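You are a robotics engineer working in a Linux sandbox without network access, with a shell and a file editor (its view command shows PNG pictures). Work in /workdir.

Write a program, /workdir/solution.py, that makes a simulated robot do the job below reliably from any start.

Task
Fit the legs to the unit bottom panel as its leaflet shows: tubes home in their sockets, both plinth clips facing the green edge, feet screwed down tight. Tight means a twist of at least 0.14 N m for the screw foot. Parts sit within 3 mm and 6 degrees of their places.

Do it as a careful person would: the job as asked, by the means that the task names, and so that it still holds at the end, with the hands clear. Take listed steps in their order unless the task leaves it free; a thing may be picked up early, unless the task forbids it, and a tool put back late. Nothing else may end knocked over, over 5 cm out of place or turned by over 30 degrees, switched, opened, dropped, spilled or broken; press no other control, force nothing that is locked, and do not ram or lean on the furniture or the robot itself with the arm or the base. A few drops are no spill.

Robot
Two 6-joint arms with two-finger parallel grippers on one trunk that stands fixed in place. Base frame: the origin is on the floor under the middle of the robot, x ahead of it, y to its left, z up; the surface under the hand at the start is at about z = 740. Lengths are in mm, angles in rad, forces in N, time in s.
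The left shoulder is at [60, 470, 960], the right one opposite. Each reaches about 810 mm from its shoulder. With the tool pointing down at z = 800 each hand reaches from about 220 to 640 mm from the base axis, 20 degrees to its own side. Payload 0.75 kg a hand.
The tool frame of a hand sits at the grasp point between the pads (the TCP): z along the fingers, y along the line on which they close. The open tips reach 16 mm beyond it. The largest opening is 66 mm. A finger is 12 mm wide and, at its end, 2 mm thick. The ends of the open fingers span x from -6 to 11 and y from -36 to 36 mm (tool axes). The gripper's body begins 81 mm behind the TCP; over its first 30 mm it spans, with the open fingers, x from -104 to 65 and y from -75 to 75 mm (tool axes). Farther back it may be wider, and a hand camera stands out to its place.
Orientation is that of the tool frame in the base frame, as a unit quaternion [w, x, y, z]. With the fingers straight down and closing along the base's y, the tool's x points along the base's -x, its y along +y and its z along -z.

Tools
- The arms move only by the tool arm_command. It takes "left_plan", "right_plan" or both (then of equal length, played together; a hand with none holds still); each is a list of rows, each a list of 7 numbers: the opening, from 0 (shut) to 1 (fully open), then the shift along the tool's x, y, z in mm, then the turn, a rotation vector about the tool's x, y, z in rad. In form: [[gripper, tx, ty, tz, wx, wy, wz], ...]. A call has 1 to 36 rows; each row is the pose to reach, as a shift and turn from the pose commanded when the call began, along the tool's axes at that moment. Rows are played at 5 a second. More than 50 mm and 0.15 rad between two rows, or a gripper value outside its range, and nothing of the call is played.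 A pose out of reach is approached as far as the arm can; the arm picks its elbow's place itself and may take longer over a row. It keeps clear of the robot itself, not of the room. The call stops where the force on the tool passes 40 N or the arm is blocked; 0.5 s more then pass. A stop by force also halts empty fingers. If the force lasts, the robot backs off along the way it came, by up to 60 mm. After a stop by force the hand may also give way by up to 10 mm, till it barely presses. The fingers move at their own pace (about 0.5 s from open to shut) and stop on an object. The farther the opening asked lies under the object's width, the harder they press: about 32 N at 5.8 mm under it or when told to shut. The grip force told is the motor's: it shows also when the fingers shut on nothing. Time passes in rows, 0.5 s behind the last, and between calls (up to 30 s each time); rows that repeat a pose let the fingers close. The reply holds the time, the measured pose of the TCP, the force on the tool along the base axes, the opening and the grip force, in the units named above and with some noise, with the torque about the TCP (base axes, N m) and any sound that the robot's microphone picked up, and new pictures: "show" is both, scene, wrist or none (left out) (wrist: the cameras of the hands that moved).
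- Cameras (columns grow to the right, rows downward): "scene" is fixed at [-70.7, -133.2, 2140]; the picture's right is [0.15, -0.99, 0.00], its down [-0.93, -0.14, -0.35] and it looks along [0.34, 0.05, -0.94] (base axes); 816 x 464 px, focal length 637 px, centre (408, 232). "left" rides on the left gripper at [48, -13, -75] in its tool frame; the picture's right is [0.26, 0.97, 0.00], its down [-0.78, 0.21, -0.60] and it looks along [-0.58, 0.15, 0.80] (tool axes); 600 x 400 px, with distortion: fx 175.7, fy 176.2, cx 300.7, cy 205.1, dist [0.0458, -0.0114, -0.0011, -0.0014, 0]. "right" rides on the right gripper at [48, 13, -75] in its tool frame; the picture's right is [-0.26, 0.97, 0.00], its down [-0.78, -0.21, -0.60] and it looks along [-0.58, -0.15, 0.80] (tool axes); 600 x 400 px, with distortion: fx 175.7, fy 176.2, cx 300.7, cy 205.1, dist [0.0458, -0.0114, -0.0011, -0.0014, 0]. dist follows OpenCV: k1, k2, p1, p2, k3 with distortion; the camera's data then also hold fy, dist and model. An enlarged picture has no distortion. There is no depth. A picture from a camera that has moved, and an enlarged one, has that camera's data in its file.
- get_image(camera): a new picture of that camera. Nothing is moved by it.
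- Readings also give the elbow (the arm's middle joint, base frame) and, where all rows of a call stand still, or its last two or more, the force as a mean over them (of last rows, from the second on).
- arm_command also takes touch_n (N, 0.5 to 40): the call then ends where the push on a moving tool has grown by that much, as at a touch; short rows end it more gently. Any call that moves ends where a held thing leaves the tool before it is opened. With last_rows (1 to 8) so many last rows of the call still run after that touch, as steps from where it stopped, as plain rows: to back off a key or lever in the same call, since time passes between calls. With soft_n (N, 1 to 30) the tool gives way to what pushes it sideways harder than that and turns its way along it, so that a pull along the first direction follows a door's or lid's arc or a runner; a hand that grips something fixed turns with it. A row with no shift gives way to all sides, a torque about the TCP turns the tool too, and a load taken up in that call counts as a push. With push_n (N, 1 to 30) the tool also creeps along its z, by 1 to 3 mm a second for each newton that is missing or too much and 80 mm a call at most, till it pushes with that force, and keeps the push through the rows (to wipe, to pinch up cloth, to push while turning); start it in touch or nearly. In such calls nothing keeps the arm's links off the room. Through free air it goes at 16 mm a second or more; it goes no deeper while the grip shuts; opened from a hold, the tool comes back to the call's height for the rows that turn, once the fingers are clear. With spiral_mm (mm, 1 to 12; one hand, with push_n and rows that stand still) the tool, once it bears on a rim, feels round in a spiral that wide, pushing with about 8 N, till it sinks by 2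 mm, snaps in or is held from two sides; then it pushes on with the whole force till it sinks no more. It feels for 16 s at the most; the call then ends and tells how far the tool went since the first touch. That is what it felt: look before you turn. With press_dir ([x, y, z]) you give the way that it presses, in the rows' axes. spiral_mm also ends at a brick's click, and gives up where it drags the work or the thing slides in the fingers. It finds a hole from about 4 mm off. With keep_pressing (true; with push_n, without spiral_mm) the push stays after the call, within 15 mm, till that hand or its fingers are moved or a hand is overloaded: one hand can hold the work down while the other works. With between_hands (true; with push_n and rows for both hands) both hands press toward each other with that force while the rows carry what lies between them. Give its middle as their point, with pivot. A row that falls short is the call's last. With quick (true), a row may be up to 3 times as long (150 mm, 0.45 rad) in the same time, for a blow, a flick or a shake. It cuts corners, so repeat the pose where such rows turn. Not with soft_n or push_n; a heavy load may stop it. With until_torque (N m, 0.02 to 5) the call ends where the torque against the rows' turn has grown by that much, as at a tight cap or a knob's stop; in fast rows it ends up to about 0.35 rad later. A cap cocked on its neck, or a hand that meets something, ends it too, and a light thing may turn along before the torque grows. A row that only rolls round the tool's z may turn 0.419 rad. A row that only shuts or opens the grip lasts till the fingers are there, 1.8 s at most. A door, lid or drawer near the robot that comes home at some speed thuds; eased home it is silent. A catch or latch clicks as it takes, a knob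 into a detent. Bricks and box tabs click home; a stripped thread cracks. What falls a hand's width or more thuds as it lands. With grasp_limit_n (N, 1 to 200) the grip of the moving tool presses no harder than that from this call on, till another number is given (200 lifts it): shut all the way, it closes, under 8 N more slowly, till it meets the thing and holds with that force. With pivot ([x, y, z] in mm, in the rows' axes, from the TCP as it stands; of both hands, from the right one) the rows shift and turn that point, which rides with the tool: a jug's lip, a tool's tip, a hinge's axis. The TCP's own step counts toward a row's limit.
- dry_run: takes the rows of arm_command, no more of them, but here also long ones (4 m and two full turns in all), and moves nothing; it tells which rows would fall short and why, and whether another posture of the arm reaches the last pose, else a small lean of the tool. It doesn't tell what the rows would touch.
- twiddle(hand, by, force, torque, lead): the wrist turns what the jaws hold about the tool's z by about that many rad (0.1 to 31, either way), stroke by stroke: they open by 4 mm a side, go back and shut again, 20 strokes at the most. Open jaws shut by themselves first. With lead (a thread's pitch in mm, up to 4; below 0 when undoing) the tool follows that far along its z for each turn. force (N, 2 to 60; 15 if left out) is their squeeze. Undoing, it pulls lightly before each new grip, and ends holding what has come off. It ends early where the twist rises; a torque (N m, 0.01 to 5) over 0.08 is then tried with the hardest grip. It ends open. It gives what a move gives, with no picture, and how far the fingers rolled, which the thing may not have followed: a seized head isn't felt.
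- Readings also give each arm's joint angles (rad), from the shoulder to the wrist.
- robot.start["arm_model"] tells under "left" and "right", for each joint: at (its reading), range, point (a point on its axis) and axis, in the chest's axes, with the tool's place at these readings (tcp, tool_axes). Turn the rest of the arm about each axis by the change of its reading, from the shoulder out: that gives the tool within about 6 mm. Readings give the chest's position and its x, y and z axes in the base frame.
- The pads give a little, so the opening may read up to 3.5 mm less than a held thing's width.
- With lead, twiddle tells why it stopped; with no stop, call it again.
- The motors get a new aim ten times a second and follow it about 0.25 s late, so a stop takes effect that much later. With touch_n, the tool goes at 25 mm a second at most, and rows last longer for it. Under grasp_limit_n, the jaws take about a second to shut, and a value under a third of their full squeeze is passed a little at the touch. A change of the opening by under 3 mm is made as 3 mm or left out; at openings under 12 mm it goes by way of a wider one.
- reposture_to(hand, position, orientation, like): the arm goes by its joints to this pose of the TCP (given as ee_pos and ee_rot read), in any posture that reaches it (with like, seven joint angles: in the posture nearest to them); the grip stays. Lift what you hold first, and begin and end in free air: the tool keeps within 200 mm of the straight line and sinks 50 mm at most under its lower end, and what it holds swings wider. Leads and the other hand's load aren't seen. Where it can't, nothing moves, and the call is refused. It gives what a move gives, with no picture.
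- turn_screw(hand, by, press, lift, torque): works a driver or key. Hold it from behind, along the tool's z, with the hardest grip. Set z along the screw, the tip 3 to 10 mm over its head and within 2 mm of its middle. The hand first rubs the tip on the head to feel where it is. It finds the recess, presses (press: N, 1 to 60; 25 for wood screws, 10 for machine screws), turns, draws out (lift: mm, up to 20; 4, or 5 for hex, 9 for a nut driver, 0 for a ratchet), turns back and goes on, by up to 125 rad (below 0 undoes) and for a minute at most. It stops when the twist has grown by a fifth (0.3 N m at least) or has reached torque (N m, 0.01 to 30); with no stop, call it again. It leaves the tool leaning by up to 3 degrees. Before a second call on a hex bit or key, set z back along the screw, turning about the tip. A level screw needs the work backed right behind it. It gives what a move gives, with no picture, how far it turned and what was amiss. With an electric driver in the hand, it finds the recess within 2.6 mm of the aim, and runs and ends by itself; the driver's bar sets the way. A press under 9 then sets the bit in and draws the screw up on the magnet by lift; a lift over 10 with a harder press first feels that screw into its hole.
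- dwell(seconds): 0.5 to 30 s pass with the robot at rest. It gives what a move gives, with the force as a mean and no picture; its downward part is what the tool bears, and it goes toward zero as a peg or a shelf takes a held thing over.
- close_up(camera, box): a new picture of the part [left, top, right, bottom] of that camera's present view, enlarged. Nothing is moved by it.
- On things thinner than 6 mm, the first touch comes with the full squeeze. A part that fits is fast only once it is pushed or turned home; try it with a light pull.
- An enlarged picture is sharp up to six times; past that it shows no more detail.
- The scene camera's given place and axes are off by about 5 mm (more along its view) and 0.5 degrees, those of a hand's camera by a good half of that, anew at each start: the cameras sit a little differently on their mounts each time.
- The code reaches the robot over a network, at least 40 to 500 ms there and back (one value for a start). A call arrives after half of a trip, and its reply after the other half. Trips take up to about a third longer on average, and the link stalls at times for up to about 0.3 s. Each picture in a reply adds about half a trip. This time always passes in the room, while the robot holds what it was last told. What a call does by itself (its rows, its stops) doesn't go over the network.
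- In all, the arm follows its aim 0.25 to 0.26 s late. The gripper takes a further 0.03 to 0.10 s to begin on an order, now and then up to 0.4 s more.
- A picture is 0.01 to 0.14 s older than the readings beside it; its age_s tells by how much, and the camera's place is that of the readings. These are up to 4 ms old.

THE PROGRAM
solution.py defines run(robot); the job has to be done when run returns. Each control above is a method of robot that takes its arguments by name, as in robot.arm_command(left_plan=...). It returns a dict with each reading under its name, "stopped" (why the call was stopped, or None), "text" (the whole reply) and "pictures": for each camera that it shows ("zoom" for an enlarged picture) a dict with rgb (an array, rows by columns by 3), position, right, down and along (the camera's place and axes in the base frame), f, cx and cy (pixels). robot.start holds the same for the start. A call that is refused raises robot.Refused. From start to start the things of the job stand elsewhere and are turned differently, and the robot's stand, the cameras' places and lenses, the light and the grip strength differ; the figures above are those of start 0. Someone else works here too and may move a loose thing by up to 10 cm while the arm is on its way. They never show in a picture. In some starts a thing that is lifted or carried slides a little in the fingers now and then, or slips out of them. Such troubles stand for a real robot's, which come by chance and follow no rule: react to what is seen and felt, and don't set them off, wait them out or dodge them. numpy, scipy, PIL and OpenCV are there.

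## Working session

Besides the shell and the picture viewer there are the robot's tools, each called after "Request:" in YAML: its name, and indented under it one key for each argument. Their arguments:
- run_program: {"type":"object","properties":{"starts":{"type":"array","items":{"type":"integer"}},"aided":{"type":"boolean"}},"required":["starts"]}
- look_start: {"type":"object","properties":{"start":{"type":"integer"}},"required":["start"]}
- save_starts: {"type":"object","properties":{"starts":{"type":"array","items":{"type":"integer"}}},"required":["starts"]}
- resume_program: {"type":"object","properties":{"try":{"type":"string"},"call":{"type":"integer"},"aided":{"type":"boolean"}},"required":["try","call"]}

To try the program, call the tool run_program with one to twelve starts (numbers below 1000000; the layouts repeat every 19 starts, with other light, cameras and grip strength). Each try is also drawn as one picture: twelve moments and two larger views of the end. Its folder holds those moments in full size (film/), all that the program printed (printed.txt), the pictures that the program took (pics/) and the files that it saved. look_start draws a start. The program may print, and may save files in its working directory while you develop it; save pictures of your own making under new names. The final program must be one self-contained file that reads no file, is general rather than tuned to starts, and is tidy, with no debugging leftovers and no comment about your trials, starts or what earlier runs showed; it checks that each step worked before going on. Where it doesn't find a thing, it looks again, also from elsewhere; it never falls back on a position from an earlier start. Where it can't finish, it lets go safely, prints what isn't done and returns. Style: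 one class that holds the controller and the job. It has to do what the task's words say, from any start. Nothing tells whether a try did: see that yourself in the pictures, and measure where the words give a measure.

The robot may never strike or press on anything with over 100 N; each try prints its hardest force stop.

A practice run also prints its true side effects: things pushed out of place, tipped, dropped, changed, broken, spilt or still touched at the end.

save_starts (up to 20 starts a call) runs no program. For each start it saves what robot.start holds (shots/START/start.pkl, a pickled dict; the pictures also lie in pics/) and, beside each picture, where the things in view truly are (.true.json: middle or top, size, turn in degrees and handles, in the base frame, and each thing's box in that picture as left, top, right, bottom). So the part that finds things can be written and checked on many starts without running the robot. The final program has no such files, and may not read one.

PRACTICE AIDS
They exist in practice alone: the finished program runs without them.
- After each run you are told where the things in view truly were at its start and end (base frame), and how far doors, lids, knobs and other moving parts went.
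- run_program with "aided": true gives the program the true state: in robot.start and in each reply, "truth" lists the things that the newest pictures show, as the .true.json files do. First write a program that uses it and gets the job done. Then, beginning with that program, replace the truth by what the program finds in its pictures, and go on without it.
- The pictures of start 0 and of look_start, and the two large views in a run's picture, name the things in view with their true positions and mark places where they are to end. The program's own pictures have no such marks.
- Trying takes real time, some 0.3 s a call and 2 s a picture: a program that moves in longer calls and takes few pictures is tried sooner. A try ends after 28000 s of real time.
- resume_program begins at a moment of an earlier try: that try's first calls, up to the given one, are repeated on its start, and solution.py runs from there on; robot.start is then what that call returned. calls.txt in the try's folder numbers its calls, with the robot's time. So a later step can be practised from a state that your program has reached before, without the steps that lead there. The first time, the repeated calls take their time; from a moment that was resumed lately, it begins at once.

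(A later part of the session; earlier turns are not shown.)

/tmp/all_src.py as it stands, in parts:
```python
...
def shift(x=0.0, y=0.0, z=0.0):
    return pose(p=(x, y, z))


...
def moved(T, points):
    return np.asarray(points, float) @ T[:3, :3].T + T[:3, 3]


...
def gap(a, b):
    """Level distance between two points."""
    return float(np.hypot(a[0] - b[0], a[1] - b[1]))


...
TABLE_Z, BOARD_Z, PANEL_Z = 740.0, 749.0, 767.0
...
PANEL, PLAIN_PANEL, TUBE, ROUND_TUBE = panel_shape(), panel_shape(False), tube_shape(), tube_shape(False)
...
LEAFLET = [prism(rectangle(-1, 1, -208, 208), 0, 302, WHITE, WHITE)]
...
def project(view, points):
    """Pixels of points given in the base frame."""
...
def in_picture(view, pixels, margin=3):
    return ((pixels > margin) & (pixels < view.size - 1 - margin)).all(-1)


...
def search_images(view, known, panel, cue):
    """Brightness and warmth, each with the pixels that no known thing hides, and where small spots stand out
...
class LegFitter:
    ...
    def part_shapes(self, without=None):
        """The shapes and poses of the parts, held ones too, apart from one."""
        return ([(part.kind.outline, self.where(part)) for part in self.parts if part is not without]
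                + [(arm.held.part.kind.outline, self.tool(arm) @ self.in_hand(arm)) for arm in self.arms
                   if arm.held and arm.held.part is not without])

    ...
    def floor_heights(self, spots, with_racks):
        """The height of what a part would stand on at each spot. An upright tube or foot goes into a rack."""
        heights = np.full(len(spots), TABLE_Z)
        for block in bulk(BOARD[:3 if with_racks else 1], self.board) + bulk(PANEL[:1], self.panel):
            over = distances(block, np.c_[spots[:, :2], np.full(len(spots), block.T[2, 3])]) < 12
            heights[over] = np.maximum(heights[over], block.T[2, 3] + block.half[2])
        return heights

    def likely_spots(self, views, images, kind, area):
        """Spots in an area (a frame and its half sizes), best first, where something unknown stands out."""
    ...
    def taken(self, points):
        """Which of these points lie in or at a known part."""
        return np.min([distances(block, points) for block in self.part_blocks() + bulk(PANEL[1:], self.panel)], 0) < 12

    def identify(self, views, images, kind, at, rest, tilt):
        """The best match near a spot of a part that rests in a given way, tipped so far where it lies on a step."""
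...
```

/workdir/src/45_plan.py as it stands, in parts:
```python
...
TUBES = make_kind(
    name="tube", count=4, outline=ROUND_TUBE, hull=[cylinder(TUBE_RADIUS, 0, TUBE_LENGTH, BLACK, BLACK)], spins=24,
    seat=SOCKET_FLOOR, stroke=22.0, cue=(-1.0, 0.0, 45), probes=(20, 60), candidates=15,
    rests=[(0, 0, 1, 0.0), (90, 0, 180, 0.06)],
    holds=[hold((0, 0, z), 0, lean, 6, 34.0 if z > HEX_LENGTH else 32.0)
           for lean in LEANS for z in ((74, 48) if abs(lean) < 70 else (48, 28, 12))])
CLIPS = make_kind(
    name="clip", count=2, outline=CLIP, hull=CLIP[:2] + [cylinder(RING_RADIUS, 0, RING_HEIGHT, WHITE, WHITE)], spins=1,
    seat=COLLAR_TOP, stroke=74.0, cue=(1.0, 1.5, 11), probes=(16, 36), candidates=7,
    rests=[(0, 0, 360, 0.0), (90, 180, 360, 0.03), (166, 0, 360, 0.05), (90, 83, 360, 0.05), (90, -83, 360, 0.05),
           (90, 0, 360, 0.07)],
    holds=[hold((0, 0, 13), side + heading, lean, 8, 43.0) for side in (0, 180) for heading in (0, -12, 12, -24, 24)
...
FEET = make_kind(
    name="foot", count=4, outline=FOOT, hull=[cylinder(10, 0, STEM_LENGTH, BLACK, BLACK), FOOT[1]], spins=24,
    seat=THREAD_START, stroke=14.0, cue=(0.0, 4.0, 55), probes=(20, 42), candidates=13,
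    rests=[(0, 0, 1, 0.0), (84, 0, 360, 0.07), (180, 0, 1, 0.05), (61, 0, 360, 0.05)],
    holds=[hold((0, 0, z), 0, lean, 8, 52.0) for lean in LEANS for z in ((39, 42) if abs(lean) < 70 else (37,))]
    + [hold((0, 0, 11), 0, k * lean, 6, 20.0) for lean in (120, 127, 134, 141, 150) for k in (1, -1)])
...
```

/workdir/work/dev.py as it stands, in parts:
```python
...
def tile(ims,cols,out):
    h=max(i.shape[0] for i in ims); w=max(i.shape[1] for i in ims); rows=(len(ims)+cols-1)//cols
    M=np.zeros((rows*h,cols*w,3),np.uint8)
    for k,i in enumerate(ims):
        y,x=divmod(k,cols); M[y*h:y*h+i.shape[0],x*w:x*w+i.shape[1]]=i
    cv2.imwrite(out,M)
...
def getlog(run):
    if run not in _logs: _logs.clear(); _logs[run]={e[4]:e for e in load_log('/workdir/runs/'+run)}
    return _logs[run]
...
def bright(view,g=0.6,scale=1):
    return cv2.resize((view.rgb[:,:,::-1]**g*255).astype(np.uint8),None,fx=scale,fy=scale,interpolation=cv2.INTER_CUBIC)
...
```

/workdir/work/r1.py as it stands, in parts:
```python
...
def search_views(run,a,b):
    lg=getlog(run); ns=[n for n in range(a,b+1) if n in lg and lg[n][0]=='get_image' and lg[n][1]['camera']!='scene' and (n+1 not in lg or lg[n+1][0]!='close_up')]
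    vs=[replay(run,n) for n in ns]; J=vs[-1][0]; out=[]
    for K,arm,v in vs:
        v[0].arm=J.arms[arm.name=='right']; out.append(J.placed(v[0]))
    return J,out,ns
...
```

```bash
cd /workdir && cat src/75_screw.py src/80_job.py; cat work/devtail.py; cat work/ed.py
```

```text
    # ------------------------------------------------------------ screwing

    def turning_window(self, foot):
        """The arm and the grasps, clockwise round a foot, that make the quickest stroke. Where an upright hand
        does not reach, a leaning one swings round the foot."""
        blocks, options = self.obstacles(foot), []
        for lean in range(0, 60, 5):
            grasps = np.array([hold((0, 0, 37), -heading, lean, 5, 2 * FOOT_RADIUS).T for heading in range(0, 720, 5)])
            poses = self.panel @ shift(*foot.T[:2, 3], THREAD_END) @ grasps
            for arm in self.arms:
                good = pose_costs(arm, poses, FULL_OPENING, blocks, 25) < 18
                good[1:] &= np.abs(np.diff(angles_for(arm, poses)[0], axis=0)).max(1) < 0.3
                for run in np.split(np.arange(len(good)), np.flatnonzero(~good)):
                    if len(run) > 5:
                        seconds = 3 / ((len(run) - 2) * 5 * DEG) + (3.0 + lean / 40 if lean else 1.0)
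                        options.append((seconds, arm, grasps[run[1:]]))
        if not options:
            raise Trouble("no hand can turn the foot")
        return min(options, key=lambda option: option[0])[1:]

    def swing(self, arm, foot, grasp, angle, sink=0.0, stride=0.4, **options):
        """Turns the hand clockwise about a foot's axis, from a grasp on, by so much a row at most.
        Tells whether nothing stopped it. The first row is a pure turn, as it sets the axis of a stop on torque."""
        if grasp[2, 2] < -0.999:
            return self.play(arm, [arm.sent @ upright([0, 0, 0], a) for a in spaced(0, angle, stride)[1:]], **options)
        axis = self.panel @ shift(*foot.T[:3, 3])
        leg = [self.motor_angles(arm, axis @ upright([0, 0, -sink * share], -angle * share) @ grasp)
               for share in np.linspace(0, 1, 13)]
        onset = axis @ upright([0, 0, 0], -np.sign(angle) * 1.5 * DEG) @ inverse(axis) @ arm.sent
        rows = self.commands(arm, self.paced(arm, np.array(leg), min(1.0, stride / 0.135)))
        return self.play(arm, [onset] * bool(options) + rows, **options)

    def screw(self, arm, foot, grasps, most):
        """Turns a foot on, stroke by stroke, by about that angle at most, and tells whether it came up tight.
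        A quick stroke that is stopped springs back and undoes a little, so slow ones with the hardest grip follow."""
        window, turned, slow_until = (len(grasps) - 1) * 5 * DEG, 0.0, 0.0
        self.set_opening(arm, FULL_OPENING)
        self.travel(arm, self.panel @ shift(*foot.T[:3, 3]) @ grasps[0], 0.5)
        while turned < max(most, slow_until):
            slow = turned < slow_until
            angle = min(window, SLOW_TURN) if slow else window
            sink = min(angle * PITCH / (2 * np.pi), foot.T[2, 3] - THREAD_END)
            self.settle(arm, self.panel @ shift(*foot.T[:3, 3]) @ grasps[0], 1.5, 1.5)
            self.set_opening(arm, 0 if slow else TURNING_GRIP)
            if not self.gripping(arm, FEET.holds[0]):
                raise Trouble("the fingers missed the foot")
            before = bearing(self.tool(arm)[:3, 1])
            free = self.swing(arm, foot, grasps[0], angle, sink, 3 * DEG if slow else 0.4,
                              until_torque=TIGHT_TWIST if slow else RISING_TWIST)
            twist = self.reply[arm.name + "_wrist_torque"][2]
            twisted = twist > SLIPPING_TWIST or (not free and "torque" in self.reply["stopped"])
            if not free:
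                angle = (before - bearing(self.tool(arm)[:3, 1]) + 0.2) % (2 * np.pi) - 0.2
                slow_until = turned + angle + SLOW_TURN
            turned += max(angle, 5 * DEG)
            foot.T[2, 3] = max(THREAD_END, foot.T[2, 3] - angle * PITCH / (2 * np.pi))
            self.set_opening(arm, FULL_OPENING)
            if slow and (twisted or not free):
                return twisted
            if not self.swing(arm, foot, upright([0, 0, 0], -angle) @ grasps[0], -angle):
                raise Trouble("stopped between two strokes: " + self.reply["stopped"])
        return False

    def tighten(self, socket):
        """Screws a foot down. It counts as tight when the twist has stopped it and it is seen at the thread's end."""
        foot, times_tight = self.part_on(socket, FEET), 0
        arm, grasps = self.turning_window(foot)
        self.make_way_for(arm)
        for attempt in range(5):
            self.inspect(arm, foot, self.panel @ shift(*foot.T[:3, 3]) @ grasps[len(grasps) // 2 * (attempt == 0)])
            left = foot.T[2, 3] - THREAD_END
            if times_tight and left < 0.5 + 1.5 * times_tight:
                foot.tight = True
                return
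            tight = self.screw(arm, foot, grasps, (max(left, 0) / PITCH + 0.9) * 2 * np.pi)
            times_tight = times_tight + 1 if tight else 0
            self.doubt_panel(3.0, 0.02)
        raise Trouble("the foot does not come up tight")

    # ------------------------------------------------------------ after a mishap

    def set_aside(self, arm):
        """Puts the held part down at the free place that is easiest to reach as it is held."""
        kind, hold = arm.held.part.kind, arm.held.hold
        places = np.array(self.spare_places(kind, kind.rests[:2]))
        poses = places[:, None] @ kind.spins @ inverse(self.in_hand(arm))
        costs = pose_costs(arm, poses, hold.width + LEAST_PLAY, self.obstacles(), 20, 2.5).min(1)
        off_the_panel, lying = places[:, 2, 3] < PANEL_Z - 1, places[:, 2, 2] < 0.9
        self.put_down(arm, places[(costs + 6 * off_the_panel + 12 * lying).argmin()])

    def lay_down(self, arm):
        """Lowers what is held, unseen, till it touches a free place, and lets it go."""
        kind, hold, now = arm.held.part.kind, arm.held.hold, self.tool(arm)
        places = self.spare_places(kind, kind.rests[1:2]) or [self.panel]
        place = min(places, key=lambda T: gap(T[:3, 3], now[:3, 3]) + 10 * abs(T[2, 3] - PANEL_Z - 15))
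        corners = moved(now @ self.in_hand(arm), kind.corners)
        floor = moved(place, kind.corners)[:, 2].min()
        T = shift(*(moved(place, kind.middle) - corners.mean(0))[:2], floor - corners[:, 2].min()) @ now
        self.travel(arm, self.raised(arm, T, 40), 0.5)
        self.line(arm, T, 25, free=False, touch_n=10)
        self.lost.append(T[:3, 3])
        self.let_go(arm, hold)

    def draw_back(self, arm):
        """Lifts a hand clear of all parts. An empty one first opens, in case it is shut on something fixed."""
        if arm.held and not self.gripping(arm, arm.held.hold):
            self.lost.append(self.tool(arm)[:3, 3])
            arm.held = None
        if not arm.held and arm.grip < 0.99:
            self.set_opening(arm, min(FULL_OPENING, arm.opening + 12))
        lowest = moved(self.tool(arm), np.vstack([patch.points for patch in self.skin_of(arm)]))[:, 2].min()
        if lowest < PANEL_Z + 145:
            self.rise(arm, PANEL_Z + 150 - lowest, 60)

    def check_panel(self, arm):
        """Makes sure where the panel is, and finds it anew if it has been moved."""
        self.doubt_panel(4.0, 0.03)
        views = self.look_about(arm, OUTLOOKS[-1:])
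        if not views[0].sighted:
            views = self.find_panel(views + [self.picture()], [(arm, OUTLOOKS[::3])])
        self.review(views[-1])

    def recover(self):
        """Gets both hands empty and clear, and the panel's place sure again."""
        for arm in self.arms:
            self.draw_back(arm)
        arm = min(self.arms, key=lambda arm: gap(self.tool(arm)[:3, 3], self.panel[:3, 3]) - 1000 * bool(arm.held))
        self.check_panel(arm)
        if arm.held:
            arm.held.part.failures += 0.5
            self.set_aside(arm) if arm.held.part.failures.min() < 1.4 else self.lay_down(arm)

    def persist(self, action):
        """Does a step, and after a mishap puts things in order and does it again."""
        reason = None
        for _ in range(ATTEMPTS):
            try:
                if reason and self.board is not None:
                    self.recover()
                return action()
            except (Trouble, self.robot.Refused) as trouble:
                reason = str(trouble)
        raise Trouble(reason)

    def give_up(self):
        """Puts down what is held and takes the hands away, as far as that can be done."""
        for arm in self.arms:
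            for action in (self.draw_back, self.lay_down, self.draw_back):
                with suppress(Trouble, self.robot.Refused):
                    if arm.held or action == self.draw_back:
                        action(arm)
        with suppress(Trouble, self.robot.Refused):
            self.make_way_for(None)

    # ------------------------------------------------------------ the job

    def fitted(self, kind, socket):
        part = self.part_on(socket, kind)
        return part is not None and part.done

    def steps_left(self):
        """The leaflet's steps that are not done. Within each, sockets far from where its parts lie go first."""
        def remoteness(socket, arm):
            return 0.0 if self.panel is None else gap(moved(self.panel, [*SOCKETS[socket], 0]), arm.shoulder)
        return [(kind, socket) for kind, arm in ((TUBES, self.arms[0]), (CLIPS, self.arms[0]), (FEET, self.arms[1]))
                for socket in sorted(range(kind.count), key=lambda socket: -remoteness(socket, arm))
                if not self.fitted(kind, socket) or (kind is FEET and not self.part_on(socket, kind).tight)]

    def look_on(self, kind, socket):
        """Looks whether a missing part sits on a socket, as one does that slips out of the fingers there."""
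        costs = self.socket_costs(kind, socket)
        arm, grasp = np.unravel_index(costs.argmin(), costs.shape)
        arm, seat = self.arms[arm], self.seat_of(kind, socket) @ shift(z=-5 * (kind is FEET))
        self.make_way_for(arm)
        T = self.grasp_of(arm, Record(kind=kind, T=seat, socket=None), kind.holds[grasp])
        views = self.look_from(arm, T, self.surround(kind, seat))
        if views[0].amiss:
            raise Trouble("the panel is not where it was")
        part = self.add_part(kind, inverse(self.panel) @ seat, socket)
        if self.refit(part, views, 1.5, 5.0).presence > PRESENT + 0.06:
            part.done = self.seated(part)
        else:
            self.parts.pop()

    def bring(self, kind, socket):
        """Gets a part of a kind onto a socket. A grasp that has failed is less likely to be chosen again."""
        for _ in range(6):
            if self.missing(kind) and self.part_on(socket, kind) is None:
                self.look_on(kind, socket)
            if self.fitted(kind, socket):
                return
            self.search()
            move = self.plan_move(kind, socket)
            if move is None or move.part.grasps > 2:
                for part in [move.part] if move else self.loose(kind):
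                    self.forget(part, move is not None)
                raise Trouble(f"no {kind.name} can be taken")
            move.part.grasps += 1
            move.part.failures[move.index] += 4
            self.pick(move)
            if move.socket is None:
                self.put_down(move.arm, move.T)
            else:
                self.put_on(move.arm, socket)
        raise Trouble(f"no {kind.name} gets to its socket")

    def next_step(self):
        for kind, socket in self.steps_left()[:1]:
            self.bring(kind, socket)
            if kind is FEET:
                self.tighten(socket)

    def do_job(self):
        try:
            self.persist(self.survey)
            for _ in range(2 * len(self.steps_left())):
                self.persist(self.next_step)
            self.persist(lambda: self.make_way_for(None))
        except Trouble as trouble:
            print("Stopping:", trouble)
            self.give_up()
        for kind, socket in self.steps_left():
            print(f"Not done: the {kind.name} at socket {socket + 1}")


def run(robot):
    LegFitter(robot).do_job()


import pickle, time, traceback, os, io
np.set_printoptions(precision=1,suppress=True,linewidth=200)
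_LOG=open('log.txt','w')
_D=[0]
def log(*a):
    print(' '*_D[0]+' '.join(str(x) for x in a),file=_LOG); _LOG.flush()
class _P(pickle.Pickler):
    def persistent_id(s,o):
        for n,k in (('TUBES',TUBES),('CLIPS',CLIPS),('FEET',FEET)):
            if o is k: return n
class _U(pickle.Unpickler):
    def persistent_load(s,n): return globals()[n]
def _dumps(o):
    b=io.BytesIO(); _P(b).dump(o); return b.getvalue()
def _state(J): return {k:v for k,v in J.__dict__.items() if k!='robot' and k!='reply' and not callable(v)}
class Rec:
    def __init__(s, robot):
        s.r = robot; s.start = robot.start; s.Refused = robot.Refused; s.file=open('log.pkl','wb'); pickle.dump(('start', {}, robot.start, None, 0),s.file); s.job=None; s.truth=robot.start.get('truth'); s.n=0; s.t=0; s.np=0
    def __getattr__(s, n):
        f = getattr(s.r, n)
        def g(**k):
            snap=s.job and n in ('get_image','close_up') and _dumps(_state(s.job))
            s.n+=1
            try: r = f(**k)
            except s.Refused as e: log('TROUBLE REFUSED #%d'%s.n,n,str(e)[:150]); raise
            pickle.dump((n, k, r, snap, s.n),s.file); s.t=r.get('time_s',s.t); s.np+=bool(snap)
            if r.get('truth') and n!='close_up': s.truth=r['truth']
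            if r.get('stopped'): log('#%d STOPPED'%s.n,r['stopped'][:230])
            for key in r:
                if 'sound' in key or 'heard' in key: log('#%d'%s.n,key,r[key])
            return r
        return g
    def save(s):
        s.file.close()
    def mark(s,name=None,**extra):
        open('mark_%s.pkl'%(name or s.n),'wb').write(_dumps((s.n,_state(s.job),extra))); log('MARK',s.n,'t=%d'%s.t)
    def restore(s,path):
        s.n,d,extra=_U(open(path,'rb')).load(); J=LegFitter.__new__(LegFitter); J.__dict__.update(d); J.robot=s; J.reply=s.start; s.job=J; return J,extra
def true_panel(things):
    t=[t for t in things if t['name']=='unit bottom panel'][0]
    return upright([*t['centre'][:2],PANEL_Z],(t['yaw']+90)*DEG)
_NAMES=dict(tube='leg tube',clip='plinth clip',foot='screw foot')
def _truth(J,kind,T):
    """believed minus true middle (panel-relative), and the truth"""
    th=J.robot.truth
    if not th: return ''
    try: J._tp=true_panel(th)[:3,3]
    except IndexError: pass
    c=moved(T,kind.middle)-(J.panel[:3,3]-getattr(J,'_tp',J.panel[:3,3]))
    ts=[t for t in th if t['name']==_NAMES[kind.name]]
    if not ts: return 'no truth'
    t=min(ts,key=lambda t:np.linalg.norm(t['centre']-c)); s='err%s tilt %d/%s'%(c-t['centre'],np.arccos(min(1,T[2,2]))/DEG,t['tilt'])
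    if T[2,2]>.9 and kind is not FEET: s+=' yawerr %.1f'%(wrap(bearing(T[:3,0])/DEG-t['yaw']-90,60 if kind is TUBES else 360))
    return s
def _wrap(name,before=None,after=None,indent=False):
    f=getattr(LegFitter,name,None)
    if f is None: return
    def g(J,*a,**k):
        c=before(J,*a,**k) if before else None
        _D[0]+=indent
        try: r=f(J,*a,**k)
        finally: _D[0]-=indent
        if after: after(J,r,c,*a,**k)
        return r
    setattr(LegFitter,name,g)
_last=[None]
_locate=locate
def locate(*a,**k):
    r=_locate(*a,**k); _last[0]=r; r.d=twist_of(inverse(a[2])@r.T)*[1,1,1,57,57,57]; return r
def _f(): r=_last[0]; return '%.2f %.2f/%d %s'%(r.share,r.presence,r.seen,r.d)
def _miss(J,arm,T,pt=(0,0,0)): return np.r_[moved(J.tool(arm),pt)-moved(T,pt),apart(J.tool(arm),T)[1]/DEG]
def _acc(J,r,c,ms,least):
    for p in J.parts[c:]: log('found',p.kind.name,'%.2f'%[m.score for m in ms if getattr(m,'T',None) is p.T][0],moved(p.T,p.kind.middle),'up %.1f'%p.T[2,2],_truth(J,p.kind,p.T))
_wrap('accept',lambda J,*a:len(J.parts),_acc)
_wrap('look_at',lambda J,s:log('look_at #%d'%J.robot.n,s))
_wrap('swing',lambda J,a,*x,**k:a.q[5],lambda J,r,c,a,f,g,angle,*x,**k:k and log('#%d stroke %d of %d'%(J.robot.n,(a.q[5]-c)/DEG,angle/DEG),r,'F',np.array(J.reply[a.name+'_force']),'M',np.array(J.reply[a.name+'_wrist_torque'])*100,'t',J.robot.t))
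_wrap('turning_window',None,lambda J,r,c,f:log('window',r[0].name,'lean %d'%(np.arccos(-r[1][0][2,2]-1e-12)/DEG),5*len(r[1])))
_wrap('bring',lambda J,kind,s:log('BRING',kind.name,s),indent=True)
_wrap('plan_move',lambda J,*a:J.robot.mark(),lambda J,m,c,*a:log('plan',m and (m.arm.name,'lean %d w %d'%(m.hold.lean/DEG,m.hold.width),'cost %.1f'%m.cost,moved(J.where(m.part),m.part.kind.middle),'->',m.socket,None if m.T is None else moved(m.T,m.part.kind.middle))))
def _thread(J,s):
    th=J.robot.truth
    if not th: return None
    at=moved(J.panel,[*SOCKETS[s],0]); g=lambda n:[t for t in th if t['name']==n and gap(t['centre'],at)<16]
    return g('screw foot')[0]['yaw']-g('leg tube')[0]['yaw'] if g('screw foot') and g('leg tube') else None
_TH={}
def _t0(J,s): J.robot.mark(); log('TIGHTEN',s); _TH.setdefault(s,_thread(J,s))
_wrap('tighten',_t0,lambda J,r,c,s:log('thread',None if _TH[s] is None or _thread(J,s) is None else wrap(_thread(J,s)-_TH[s],360),'left %.1f'%(J.part_on(s,FEET).T[2,3]-THREAD_END)),indent=True)
_wrap('search',lambda J:any(J.missing(k) for k in KINDS) and log('SEARCH',[J.missing(k) for k in KINDS]),indent=True)
_wrap('recover',lambda J:log('RECOVER'),indent=True)
_wrap('tell_ends',None,lambda J,r,*a:log('ends',r))
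def _hold(J,r,c,a,v):
    T=v[0].T@a.held.from_camera; f=fit(v,a.held.shape,T,np.full(6,1e-3),J.scenery(a.held.part),(3,),1.5) if 0 else _last[0]
    log('hold %.2f/%d'%(f.share,f.seen),twist_of(inverse(c)@a.held.from_camera)*[1,1,1,57,57,57],_truth(J,a.held.part.kind,T))
_wrap('measure_hold',lambda J,a,v:a.held.from_camera,_hold)
_T=[0,16]
_RB=[None]
def _t5(t,m):
    log('TROUBLE #%d'%_RB[0].n,str(m)[:150]); _T[0]+=1
    if _T[0]>_T[1]: raise RuntimeError('too many troubles')
Trouble.__init__=_t5
_wrap('look_on',lambda J,k,s:log('LOOK_ON',k.name,s),indent=True)
_wrap('put_on',lambda J,*a:log('put_on #%d'%J.robot.n),indent=True)
_wrap('put_down',lambda J,*a:log('put_down #%d'%J.robot.n),indent=True)
_wrap('seated',None,lambda J,r,c,p:log('seated',p.kind.name,r,p.T[:3,3]-[*SOCKETS[p.socket],p.kind.seat],'yaw %.1f'%(bearing(p.T[:3,0])/DEG)))
_wrap('run_up',lambda J,*a:J.robot.n,lambda J,r,c,a,T,pt:log('run_up',J.robot.n-c,_miss(J,a,T,pt)))
_wrap('sight_panel',None,lambda J,r,c,v:log('#%d panel'%J.robot.n,v[0].sighted,_f()))
_wrap('refit',None,lambda J,r,c,p,v,*a:log('refit' if len(v)>1 else ' other',p.kind.name,_f(),_truth(J,p.kind,J.where(p))))
_wrap('measure_hexagon',None,lambda J,r,c,a,v:log('hex',_truth(J,TUBES,J.tool(a)@J.in_hand(a))))
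_wrap('settle',lambda J,a,T,*x,**k:(J.robot.n,_miss(J,a,T,k.get('point',(0,0,0)))),lambda J,r,c,a,T,*x,**k:log('settle',c[1],'->',J.robot.n-c[0],_miss(J,a,T,k.get('point',(0,0,0)))))
_wrap('lower',None,lambda J,r,c,a:log('#%d lower'%J.robot.n,r,a.held.part.kind.name,'depth %.1f'%J.depth(a),'F',np.array(J.reply[a.name+'_force'])))
_wrap('set_opening',lambda J,a,o:J.robot.n,lambda J,r,c,a,o:J.robot.n>c and log('opening',o,a.opening,J.reply[a.name+'_finger_force']))
def run(robot):
    rb=_RB[0]=Rec(robot); t0=time.process_time()
    try: experiment(rb)
    except Exception: log(traceback.format_exc()); print(traceback.format_exc()[-200:])
    finally:
        rb.save(); log('END calls',rb.n,'pics',rb.np,'t',rb.t,'cpu %d'%(time.process_time()-t0))
        if rb.job: rb.mark('end')
def experiment(rb):
    J=LegFitter(rb); rb.job=J; J.do_job()
def edit(p,pairs):
    p='/workdir/'+p; s=open(p).read()
    for a,b in pairs:
        assert s.count(a)==1,(p,a,s.count(a))
        s=s.replace(a,b)
    open(p,'w').write(s)
def swap(p,a,b,new):
    """replace from marker a up to marker b (None: the end)"""
    p='/workdir/'+p; s=open(p).read(); i=s.index(a); j=len(s) if b is None else s.index(b,i+1)
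    open(p,'w').write(s[:i]+new+s[j:])
```

```bash
cd /workdir && ls runs | tail -12; cat work/ctx.sh work/show.sh; grep -n -E "TROUBLE|found|plan |look_at|SEARCH" runs/029_start28/*/log.txt runs/029_start28/log.txt 2>/dev/null | tail -50 | cut -c1-200
```

```text
028_start4
028_start6
029_start19
029_start20
029_start21
029_start24
029_start26
029_start28
029_start31
029_start32
029_start33
029_start36
#!/bin/bash
# ctx.sh run pattern before after
grep -v "MARK\|panel True" /workdir/runs/$1/log.txt | sed 's/array(//g; s/  */ /g; s/; the commanded.*//' | grep -m1 -B$3 -A$4 -- "$2" | cut -c1-135
#!/bin/bash
# show.sh run from to : terse log lines
grep -v "MARK\|panel True\| other\|opening\|settle" /workdir/runs/$1/log.txt | sed 's/array(//g; s/  */ /g; s/; the commanded.*//; s/\[ /[/g' | cut -c1-120 | sed -n "$2,$3p"
runs/029_start28/log.txt:214: plan ('right', 'lean 20 w 43', 'cost 12.3', array([397. ,  58.8, 783.4]), '->', 1, None)
runs/029_start28/log.txt:234: plan ('left', 'lean 0 w 43', 'cost 7.6', array([374.6, 426.6, 765.5]), '->', 0, None)
runs/029_start28/log.txt:245:  TROUBLE #261 dropped
runs/029_start28/log.txt:252: SEARCH [0, 0, 1]
runs/029_start28/log.txt:253:  look_at #267 [417.3 129.9 917.6]
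runs/029_start28/log.txt:256:  found clip 0.73 [398.4 226.9 778.5] up 0.0 err[-1.5 -0.8  4.5] tilt 89/90
runs/029_start28/log.txt:258: plan ('left', 'lean 40 w 43', 'cost 25.1', array([398.4, 226.9, 778.5]), '->', 0, None)
runs/029_start28/log.txt:277: plan ('right', 'lean -10 w 52', 'cost 21.2', array([ 379.6, -270.2,  771.6]), '->', None, array([402.7, -21.1, 789. ]))
runs/029_start28/log.txt:290:  TROUBLE #305 dropped
runs/029_start28/log.txt:297: SEARCH [0, 1, 0]
runs/029_start28/log.txt:298:  look_at #312 [401.8 -21.1 836.4]
runs/029_start28/log.txt:301:  found foot 0.73 [403.6 -17.9 790. ] up 1.0 err[-1.  -0.8  1. ] tilt 1/0
runs/029_start28/log.txt:303: plan ('left', 'lean 20 w 52', 'cost 4.1', array([403.6, -17.9, 790. ]), '->', 2, None)
runs/029_start28/log.txt:322: plan ('right', 'lean 40 w 52', 'cost 8.2', array([ 491.7, -368.4,  770.6]), '->', 0, None)
runs/029_start28/log.txt:343: plan ('right', 'lean 29 w 52', 'cost 5.4', array([ 612.4, -350.7,  769.7]), '->', 3, None)
runs/029_start28/log.txt:354:  TROUBLE #367 dropped
runs/029_start28/log.txt:361: SEARCH [0, 1, 0]
runs/029_start28/log.txt:362:  look_at #372 [ 584.6 -134.7  937.3]
runs/029_start28/log.txt:386: plan ('right', 'lean 29 w 52', 'cost 6.5', array([ 574.6, -261. ,  772.4]), '->', 3, None)
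runs/029_start28/log.txt:407: SEARCH [0, 1, 0]
runs/029_start28/log.txt:425: plan None
runs/029_start28/log.txt:426: TROUBLE #473 no foot can be taken
runs/029_start28/log.txt:433: SEARCH [0, 1, 0]
runs/029_start28/log.txt:451: plan None
runs/029_start28/log.txt:452: TROUBLE #514 no foot can be taken
runs/029_start28/log.txt:459: SEARCH [0, 1, 0]
runs/029_start28/log.txt:477: plan None
runs/029_start28/log.txt:478: TROUBLE #555 no foot can be taken
runs/029_start28/log.txt:485: SEARCH [0, 1, 0]
runs/029_start28/log.txt:503: plan None
runs/029_start28/log.txt:504: TROUBLE #596 no foot can be taken
runs/029_start28/log.txt:511: SEARCH [0, 1, 0]
runs/029_start28/log.txt:529: plan None
runs/029_start28/log.txt:530: TROUBLE #637 no foot can be taken
runs/029_start28/log.txt:537: SEARCH [0, 1, 0]
runs/029_start28/log.txt:555: plan None
runs/029_start28/log.txt:556: TROUBLE #678 no foot can be taken
runs/029_start28/log.txt:563: SEARCH [0, 1, 0]
runs/029_start28/log.txt:581: plan None
runs/029_start28/log.txt:582: TROUBLE #719 no foot can be taken
runs/029_start28/log.txt:589: SEARCH [0, 1, 0]
runs/029_start28/log.txt:607: plan None
runs/029_start28/log.txt:608: TROUBLE #760 no foot can be taken
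runs/029_start28/log.txt:615: SEARCH [0, 1, 0]
runs/029_start28/log.txt:633: plan None
runs/029_start28/log.txt:634: TROUBLE #801 no foot can be taken
runs/029_start28/log.txt:641: SEARCH [0, 1, 0]
runs/029_start28/log.txt:659: plan None
runs/029_start28/log.txt:660: TROUBLE #842 no foot can be taken
runs/029_start28/log.txt:661:TROUBLE #842 no foot can be taken
```

```bash
cd /workdir && grep -n -E "TROUBLE|found|plan |look_at|SEARCH" runs/029_start31/log.txt 2>/dev/null | sed -n 20,70p | cut -c1-200; grep -n -E "TROUBLE|found|plan |look_at|SEARCH" runs/029_start21/log.txt 2>/dev/null | sed -n 18,70p | cut -c1-200
```

```text
131:  look_at #136 [271.  195.3 788.3]
134:  found tube 0.78 [277.  238.2 765.3] up -0.0 err[ 1.3  1.8 -0.7] tilt 90/90
136: plan ('left', 'lean 50 w 34', 'cost 13.5', array([277. , 238.2, 765.3]), '->', 0, None)
159: plan ('left', 'lean 10 w 3', 'cost 26.4', array([449.6, 349.5, 765. ]), '->', None, array([308.9, -55.5, 783. ]))
171:  TROUBLE #173 dropped
178: SEARCH [0, 0, 1]
179:  look_at #180 [406.8 110.2 904.4]
182:  found clip 0.67 [483.2 323.  758.8] up -1.0 err[ 2.4 -4.   0.8] tilt 164/163
184: plan ('left', 'lean 165 w 43', 'cost 76.3', array([483.2, 323. , 758.8]), '->', None, array([353.8, -54.8, 776.7]))
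200: plan ('right', 'lean -140 w 43', 'cost 47.7', array([355.3, -56.6, 778.2]), '->', None, array([ 486.7, -426.1,  776.9]))
212:  TROUBLE #217 dropped
220: SEARCH [0, 0, 1]
221:  look_at #222 [ 476.  -231.5  938.9]
256: plan ('left', 'lean 10 w 3', 'cost 27.9', array([256.1, 338.6, 765.7]), '->', None, array([308.1, -54.9, 783. ]))
273: SEARCH [0, 0, 1]
278:  look_at #293 [360.9 138.2 786.6]
307: plan ('right', 'lean 0 w 43', 'cost 8.0', array([308.3, -58.1, 782.8]), '->', 1, None)
330: SEARCH [0, 0, 1]
335:  look_at #358 [273.5  24.  788.5]
362: plan None
363: TROUBLE #389 no clip can be taken
372: SEARCH [0, 0, 1]
401: plan None
402: TROUBLE #431 no clip can be taken
411: SEARCH [0, 0, 1]
439: plan None
440: TROUBLE #473 no clip can be taken
449: SEARCH [0, 0, 1]
454:  look_at #488 [272.8  17.4 788.4]
480: plan None
481: TROUBLE #519 no clip can be taken
490: SEARCH [0, 0, 1]
518: plan None
519: TROUBLE #561 no clip can be taken
527: SEARCH [0, 0, 1]
555: plan None
556: TROUBLE #602 no clip can be taken
564: SEARCH [0, 0, 1]
592: plan None
593: TROUBLE #643 no clip can be taken
601: SEARCH [0, 0, 1]
629: plan None
630: TROUBLE #684 no clip can be taken
638: SEARCH [0, 0, 1]
666: plan None
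667: TROUBLE #725 no clip can be taken
675: SEARCH [0, 0, 1]
703: plan None
704: TROUBLE #766 no clip can be taken
705:TROUBLE #766 no clip can be taken
125: SEARCH [0, 0, 1]
126:  look_at #121 [403.8  88.4 915.7]
160: plan ('left', 'lean 0 w 43', 'cost 9.8', array([326.1, 448.9, 765.5]), '->', 1, None)
167: TROUBLE #168 the fingers missed a clip
175: SEARCH [0, 0, 1]
181:  found clip 0.81 [341.3 502.3 765.7] up 1.0 err[-0.3 -3.7  0.7] tilt 0/0 yawerr 0.2
182:  look_at #183 [325.6 448.5 765.7]
186:  look_at #187 [300.1 267.  801.5]
214:  look_at #218 [301.1 113.7 788.3]
218: plan ('left', 'lean 0 w 43', 'cost 8.1', array([340.7, 502.7, 766.1]), '->', 1, None)
239: SEARCH [0, 0, 1]
270: plan None
271: TROUBLE #283 no clip can be taken
279: SEARCH [0, 0, 1]
299:  look_at #315 [485.  195.9 766.1]
312: plan None
313: TROUBLE #328 no clip can be taken
321: SEARCH [0, 0, 1]
351: plan None
352: TROUBLE #369 no clip can be taken
360: SEARCH [0, 0, 1]
380:  look_at #401 [485.  195.7 766.6]
392:  found clip 0.54 [479.5 191.7 782.6] up 1.0 err[ 1.4  2.9 -0.4] tilt 0/0 yawerr -0.3
394: plan ('left', 'lean 0 w 3', 'cost 26.2', array([479.5, 191.7, 782.6]), '->', None, array([425.1, 142.7, 783. ]))
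405:  TROUBLE #426 dropped
412: SEARCH [0, 0, 1]
413:  look_at #432 [399.9 133.4 825. ]
416:  found clip 0.59 [452.3 172.2 782.7] up 1.0 err[ 2.4  2.7 -0.3] tilt 0/0 yawerr 0.4
418: plan ('left', 'lean 0 w 43', 'cost 9.1', array([452.3, 172.2, 782.7]), '->', 0, None)
437: plan ('left', 'lean 29 w 52', 'cost 6.4', array([ 310.4, -128.1,  773.4]), '->', 2, None)
449:  TROUBLE #468 dropped
456: SEARCH [0, 1, 0]
457:  look_at #473 [499.5 248.6 939.6]
460:  found foot 0.59 [494.3 117.4 786.5] up 0.5 err[-1.6  2.   0.5] tilt 61/61
462: plan ('left', 'lean -50 w 52', 'cost 9.5', array([494.3, 117.4, 786.5]), '->', 2, None)
481: plan ('right', 'lean -20 w 52', 'cost 24.0', array([ 392.4, -269.7,  771. ]), '->', None, array([335. , 106.5, 789. ]))
492:  TROUBLE #510 no room for the hand
497:  TROUBLE #513 no room for the hand
502:  TROUBLE #516 no room for the hand
510:  TROUBLE #523 stopped on the way: stopped in row 22 (right hand): the arm was blocked; the commanded pose is now the measured one
517: SEARCH [0, 1, 0]
518:  look_at #529 [418.9  97.7 816.9]
521:  found foot 0.60 [412.2  61.8 789.2] up -1.0 err[-0.7 -0.2  0.2] tilt 179/180
523: plan ('left', 'lean -134 w 20', 'cost 32.0', array([412.2,  61.8, 789.2]), '->', None, array([304.7, 511.9, 774.1]))
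535:  TROUBLE #545 dropped
542: SEARCH [0, 1, 0]
543:  look_at #550 [394.4 459.9 948.7]
546:  found foot 0.74 [412.7 527.1 767.7] up 0.5 err[-1.2 -0.8 -0.3] tilt 60/61
548: plan ('left', 'lean 29 w 52', 'cost 4.5', array([412.7, 527.1, 767.7]), '->', 0, None)
567: plan ('right', 'lean 40 w 52', 'cost 7.7', array([ 312.6, -257.2,  768.2]), '->', 3, None)
587: plan ('right', 'lean 20 w 52', 'cost 3.7', array([ 508.8, -175.8,  769. ]), '->', 1, None)
```

```bash
cd /workdir && cat work/dev.py work/r1.py work/r7.py; ls runs/029_start31 | head -30; ls runs/029_start31/film
```

```text
import glob, pickle, json, time, sys, os
import numpy as np
np.set_printoptions(precision=2,suppress=True,linewidth=200)
_src=''.join(open(_f).read() for _f in sorted(glob.glob('/workdir/src/[0-8]*.py')))
open('/tmp/all_src.py','w').write(_src)
exec(compile(_src,'/tmp/all_src.py','exec'))
def load_pic(path):
    p=json.load(open(path[:-4]+'.json')); p['rgb']=cv2.imread(path)[:,:,::-1].copy(); return p
def draw(view,things,scale=1,others=(),im=None,col=(0,255,0),spacing=2.0):
    if im is None: im=cv2.resize((view.rgb[:,:,::-1]**0.7*255).astype(np.uint8),None,fx=scale,fy=scale,interpolation=cv2.INTER_CUBIC)
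    for shape,T in things:
        e=visible_edges(view,shape,T,others,spacing)
        for u,v in project(view,moved(T,e.points)): cv2.circle(im,(int(((u+.5)*scale-.5)*16),int(((v+.5)*scale-.5)*16)),10,col,-1,cv2.LINE_AA,4)
    return im
def tile(ims,cols,out):
    h=max(i.shape[0] for i in ims); w=max(i.shape[1] for i in ims); rows=(len(ims)+cols-1)//cols
    M=np.zeros((rows*h,cols*w,3),np.uint8)
    for k,i in enumerate(ims):
        y,x=divmod(k,cols); M[y*h:y*h+i.shape[0],x*w:x*w+i.shape[1]]=i
    cv2.imwrite(out,M)
def read_pose(r,h):
    w,x,y,z=r[h+'_ee_rot']; return pose(Rotation.from_quat([x,y,z,w]).as_matrix(),r[h+'_ee_pos'])
def true_panel(things):
    t=[t for t in things if t['name']=='unit bottom panel'][0]
    return upright([*t['centre'][:2],PANEL_Z],(t['yaw']+90)*DEG)
def load_mark(path):
    n,d,extra=pickle.load(open(path,'rb')); J=LegFitter.__new__(LegFitter); J.__dict__.update(d); return J,extra
def load_log(run):
    f=open(run+'/log.pkl','rb'); out=[]
    while f.peek(1):
        e=pickle.load(f)
        if isinstance(e,list): return e
        out.append(e)
    return out
def load_survey(run,mark='mark_end.pkl'):
    J,_=load_mark(run+'/'+mark); lg=load_log(run); views=[]; truth={}
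    for i,(n,k,r,snap) in enumerate(lg):
        for t in r.get('truth') or []:
            if not any(t['name']==o['name'] and gap(t['centre'],o['centre'])<5 for o in truth.values()): truth[len(truth)]=t
        if n=='get_image':
            c=k['camera']; a=None if c=='scene' else J.arms[c=='right']
            if a: a.opening=snap['opening'][c=='right']
            views.append(J.view_of(r['pictures'][c],a))
    truth=list(truth.values()); D=J.panel@inverse(true_panel(truth)); D=shift(*(J.panel[:3,3]-true_panel(truth)[:3,3]))
    return J,views,truth,D
def ortho(view,T,x0,x1,y0,y1,res=1.0):
    X,Y=np.meshgrid(np.arange(x1,x0,-res),np.arange(y1,y0,-res),indexing='ij')
    return (sample(view.rgb,project(view,moved(T,np.stack([X,Y,0*X],-1))))[:,:,::-1]**0.8*255).astype(np.uint8).copy()
def grid(im,x0,x1,y0,y1,res,st=20):
    for x in range(int(np.ceil(x0/st))*st,x1,st):
        r=int((x1-x)/res); cv2.line(im,(0,r),(im.shape[1],r),(255,255,0) if x%100 else (0,0,255),1) if x%100==0 else cv2.line(im,(0,r),(12,r),(255,255,0),1); cv2.putText(im,str(x),(12,r+3),0,0.35,(255,255,0))
    for y in range(int(np.ceil(y0/st))*st,y1,st):
        c=int((y1-y)/res); cv2.line(im,(c,0),(c,im.shape[0] if y%100==0 else 12),(0,0,255),1); cv2.putText(im,str(y),(c-10,22),0,0.33,(255,255,0))
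    return im
import io
class _U(pickle.Unpickler):
    def persistent_load(s,n): return globals()[n]
_logs={}
def getlog(run):
    if run not in _logs: _logs.clear(); _logs[run]={e[4]:e for e in load_log('/workdir/runs/'+run)}
    return _logs[run]
def replay(run,n):
    """state and views of the look whose last picture is call n"""
    lg=getlog(run)
    while not lg[n][3]: n-=1
    es=[lg[n-1],lg[n]] if lg[n][0]=='close_up' else [lg[n]]
    J=LegFitter.__new__(LegFitter); J.__dict__.update(_U(io.BytesIO(es[0][3])).load())
    fresh(J)
    c=es[0][1]['camera']; arm=None if c=='scene' else J.arms[c=='right']
    views=[J.view_of(list(e[2]['pictures'].values())[0],arm) for e in es]
    J.truth=es[0][2].get('truth'); return J,arm,views
def getmark(run,n):
    k,d,extra=_U(open('/workdir/runs/%s/mark_%s.pkl'%(run,n),'rb')).load(); J=LegFitter.__new__(LegFitter); J.__dict__.update(d); return fresh(J)
def fresh(J):
    if 'lost' not in vars(J): J.lost=[]; J.phantoms=[]
    for a in J.arms:
        a.offsets=J.state[a.states][J.OFFSETS]
        if a.held: k=a.held.part.kind; a.held.shape=TUBE if k is TUBES and len(a.held.shape[0].outline)==6 else k.outline
    for p in J.parts+[a.held.part for a in J.arms if a.held]:
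        for k in ('grasps','fittings'): vars(p).setdefault(k,0)
        if p.failures.shape[1]!=len(p.kind.holds): p.failures=np.zeros((2,len(p.kind.holds)))
    return J
def bright(view,g=0.6,scale=1):
    return cv2.resize((view.rgb[:,:,::-1]**g*255).astype(np.uint8),None,fx=scale,fy=scale,interpolation=cv2.INTER_CUBIC)
for _n in ('trace','trace2','trace3','trace4','trace5'): setattr(LegFitter,_n,lambda *a:None)
exec(open('/workdir/work/dev.py').read())
def search_views(run,a,b):
    lg=getlog(run); ns=[n for n in range(a,b+1) if n in lg and lg[n][0]=='get_image' and lg[n][1]['camera']!='scene' and (n+1 not in lg or lg[n+1][0]!='close_up')]
    vs=[replay(run,n) for n in ns]; J=vs[-1][0]; out=[]
    for K,arm,v in vs:
        v[0].arm=J.arms[arm.name=='right']; out.append(J.placed(v[0]))
    return J,out,ns
if __name__=='__main__':
    J,views,ns=search_views('027_start44',209,247); kind=CLIPS; c=np.array([328,360,772.])+J.panel[:3,3]-[498,26,767]
    print(ns,c)
    known=[(PANEL[1:],J.panel),(LEAFLET,J.leaflet)]+J.part_shapes()
    for m in (2,4,len(views)):
        vs=views[:m]; images=[search_images(v,known,kind.cue) for v in vs]
        spots=J.likely_spots(vs,images,kind,(shift(470),(290,620))); d=[gap(s,c) for s in spots]; print(m,len(spots),'rank',np.argmin(d),min(d))
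        for r,rest in enumerate(kind.rests):
            x=J.identify(vs,images,kind,spots[np.argmin(d)],rest); print('  ',r,'%.2f'%x.score,moved(x.T,kind.middle)-c,end='')
        print()
exec(open('/workdir/work/r4.py').read().rsplit("if __name__",1)[0])
def hooked(J):
    S={}; acc=J.accept
    def accept(ms,least):
        for m in ms:
            if m.score: S[id(m.T)]=m.score
        return acc(ms,least)
    J.accept=accept; return S
for s in sys.argv[1:]:
    t0=time.time(); J,views,tag,th=dropset('028_start'+s); n=len(J.parts); S=hooked(J); left=[]
    for kind in filter(J.missing,KINDS):
        left+=J.find_kind([v for v,t in zip(views,tag) if t in (kind.name,'right' if kind is FEET else 'left')],kind,(shift(470),(290,620)))[:2]
    f=lambda p,sc:'%s%d:%.2f'%(p.kind.name[0],label(th,p.kind,p.T)[2][3],sc)+('' if label(th,p.kind,p.T)[0]<7 else '(d%d)'%label(th,p.kind,p.T)[0])
    print(s,'%.0fs'%(time.time()-t0),*[f(p,S[id(p.T)]) for p in J.parts[n:]],'| missing',[J.missing(k) for k in KINDS],*[f(m,m.score) for m in left],flush=True)
calls.txt
film
film.png
log.pkl
log.txt
mark_116.pkl
mark_140.pkl
mark_162.pkl
mark_185.pkl
mark_205.pkl
mark_261.pkl
mark_28.pkl
mark_324.pkl
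mark_389.pkl
mark_431.pkl
mark_47.pkl
mark_473.pkl
mark_519.pkl
mark_561.pkl
mark_602.pkl
mark_643.pkl
mark_684.pkl
mark_725.pkl
mark_73.pkl
mark_766.pkl
mark_94.pkl
mark_end.pkl
pics
printed.txt
solution.py
00_0s.png
01_76s.png
02_116s.png
03_188s.png
04_306s.png
05_583s.png
06_842s.png
07_1244s.png
08_1624s.png
09_2019s.png
10_2441s.png
11_2924s.png
```

```bash
cd /workdir && cat > work/s1.py <<'EOF'
exec(open('/workdir/work/r1.py').read().rsplit("if __name__",1)[0])
run,a,b,name=sys.argv[1],int(sys.argv[2]),int(sys.argv[3]),sys.argv[4]
J,views,ns=search_views(run,a,b); lg=getlog(run)
kind={'clip':CLIPS,'foot':FEET,'tube':TUBES}[name]; tn=dict(tube='leg tube',clip='plinth clip',foot='screw foot')[name]
th={}
for n in range(a,b+1):
    for t in (lg[n][2].get('truth') or []) if n in lg else []:
        if t['name']==tn: th[tuple(np.round(np.array(t['centre'])/8))]=t
        if t['name']=='unit bottom panel': tp=np.array(t['centre'])
D=J.panel[:3,3]-[*tp[:2],PANEL_Z]
lost=[t for t in th.values() if not J.taken(np.array(t['centre'])+D)]
print(ns,'panel',J.panel[:3,3],[(t['centre'],t['tilt'],t['yaw']) for t in lost])
c=np.array(lost[0]['centre'])+D
known=[(PANEL[1:],J.panel),(LEAFLET,J.leaflet)]+J.part_shapes()
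images=[search_images(v,known,J.panel,kind.cue) for v in views]
spots=J.likely_spots(views,images,kind,(shift(470),(290,620))); d=[gap(s,c) for s in spots]; print(len(spots),'rank',np.argmin(d),min(d))
for at in (spots[np.argmin(d)],np.r_[c[:2],J.floor_heights(c[None],False)]):
  for r,rest in enumerate(kind.rests):
    x=J.identify(views,images,kind,at,rest,0); print('  ',r,'%.2f'%x.score,x.score and moved(x.T,kind.middle)-c,end='')
  print()
ims=[]
for v in views:
    p=project(v,c[None])[0]
    if in_picture(v,p[None])[0]:
        im=cv2.getRectSubPix(bright(v,0.8),(110,110),(float(p[0]),float(p[1]))); ims.append(cv2.resize(im,None,fx=2.2,fy=2.2,interpolation=cv2.INTER_CUBIC))
tile(ims[:15],5,'/workdir/work/a.png')
EOF
python3 work/s1.py 029_start31 355 389 clip
```

```text
[356, 358, 360, 362, 365, 367, 369, 371, 374, 376, 378, 380, 383, 385, 387, 389] panel [397.84 -55.45 767.  ] [([448.0, -65.0, 792.0], 90, 99.0)]
135 rank 28 22.26351629384989
   0 0.16 [26.85 -4.88 -8.92]   1 0.08 [32.36 13.6   3.05]   2 0.10 [ 32.73 -18.9  -15.03]   3 0.15 [ 7.21 10.93 -2.1 ]   4 0.13 [19.5  13.85 -1.66]   5 0.10 [14.47  7.36  3.88]
   0 0.11 [28.58 -9.12 -8.94]   1 0.08 [27.61 10.46  3.7 ]   2 0.11 [ 24.55  13.02 -15.17]   3 0.12 [ 7.63  9.86 -2.35]   4 0.17 [14.91 13.74 -0.88]   5 0.12 [18.96 22.36  4.1 ]
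```

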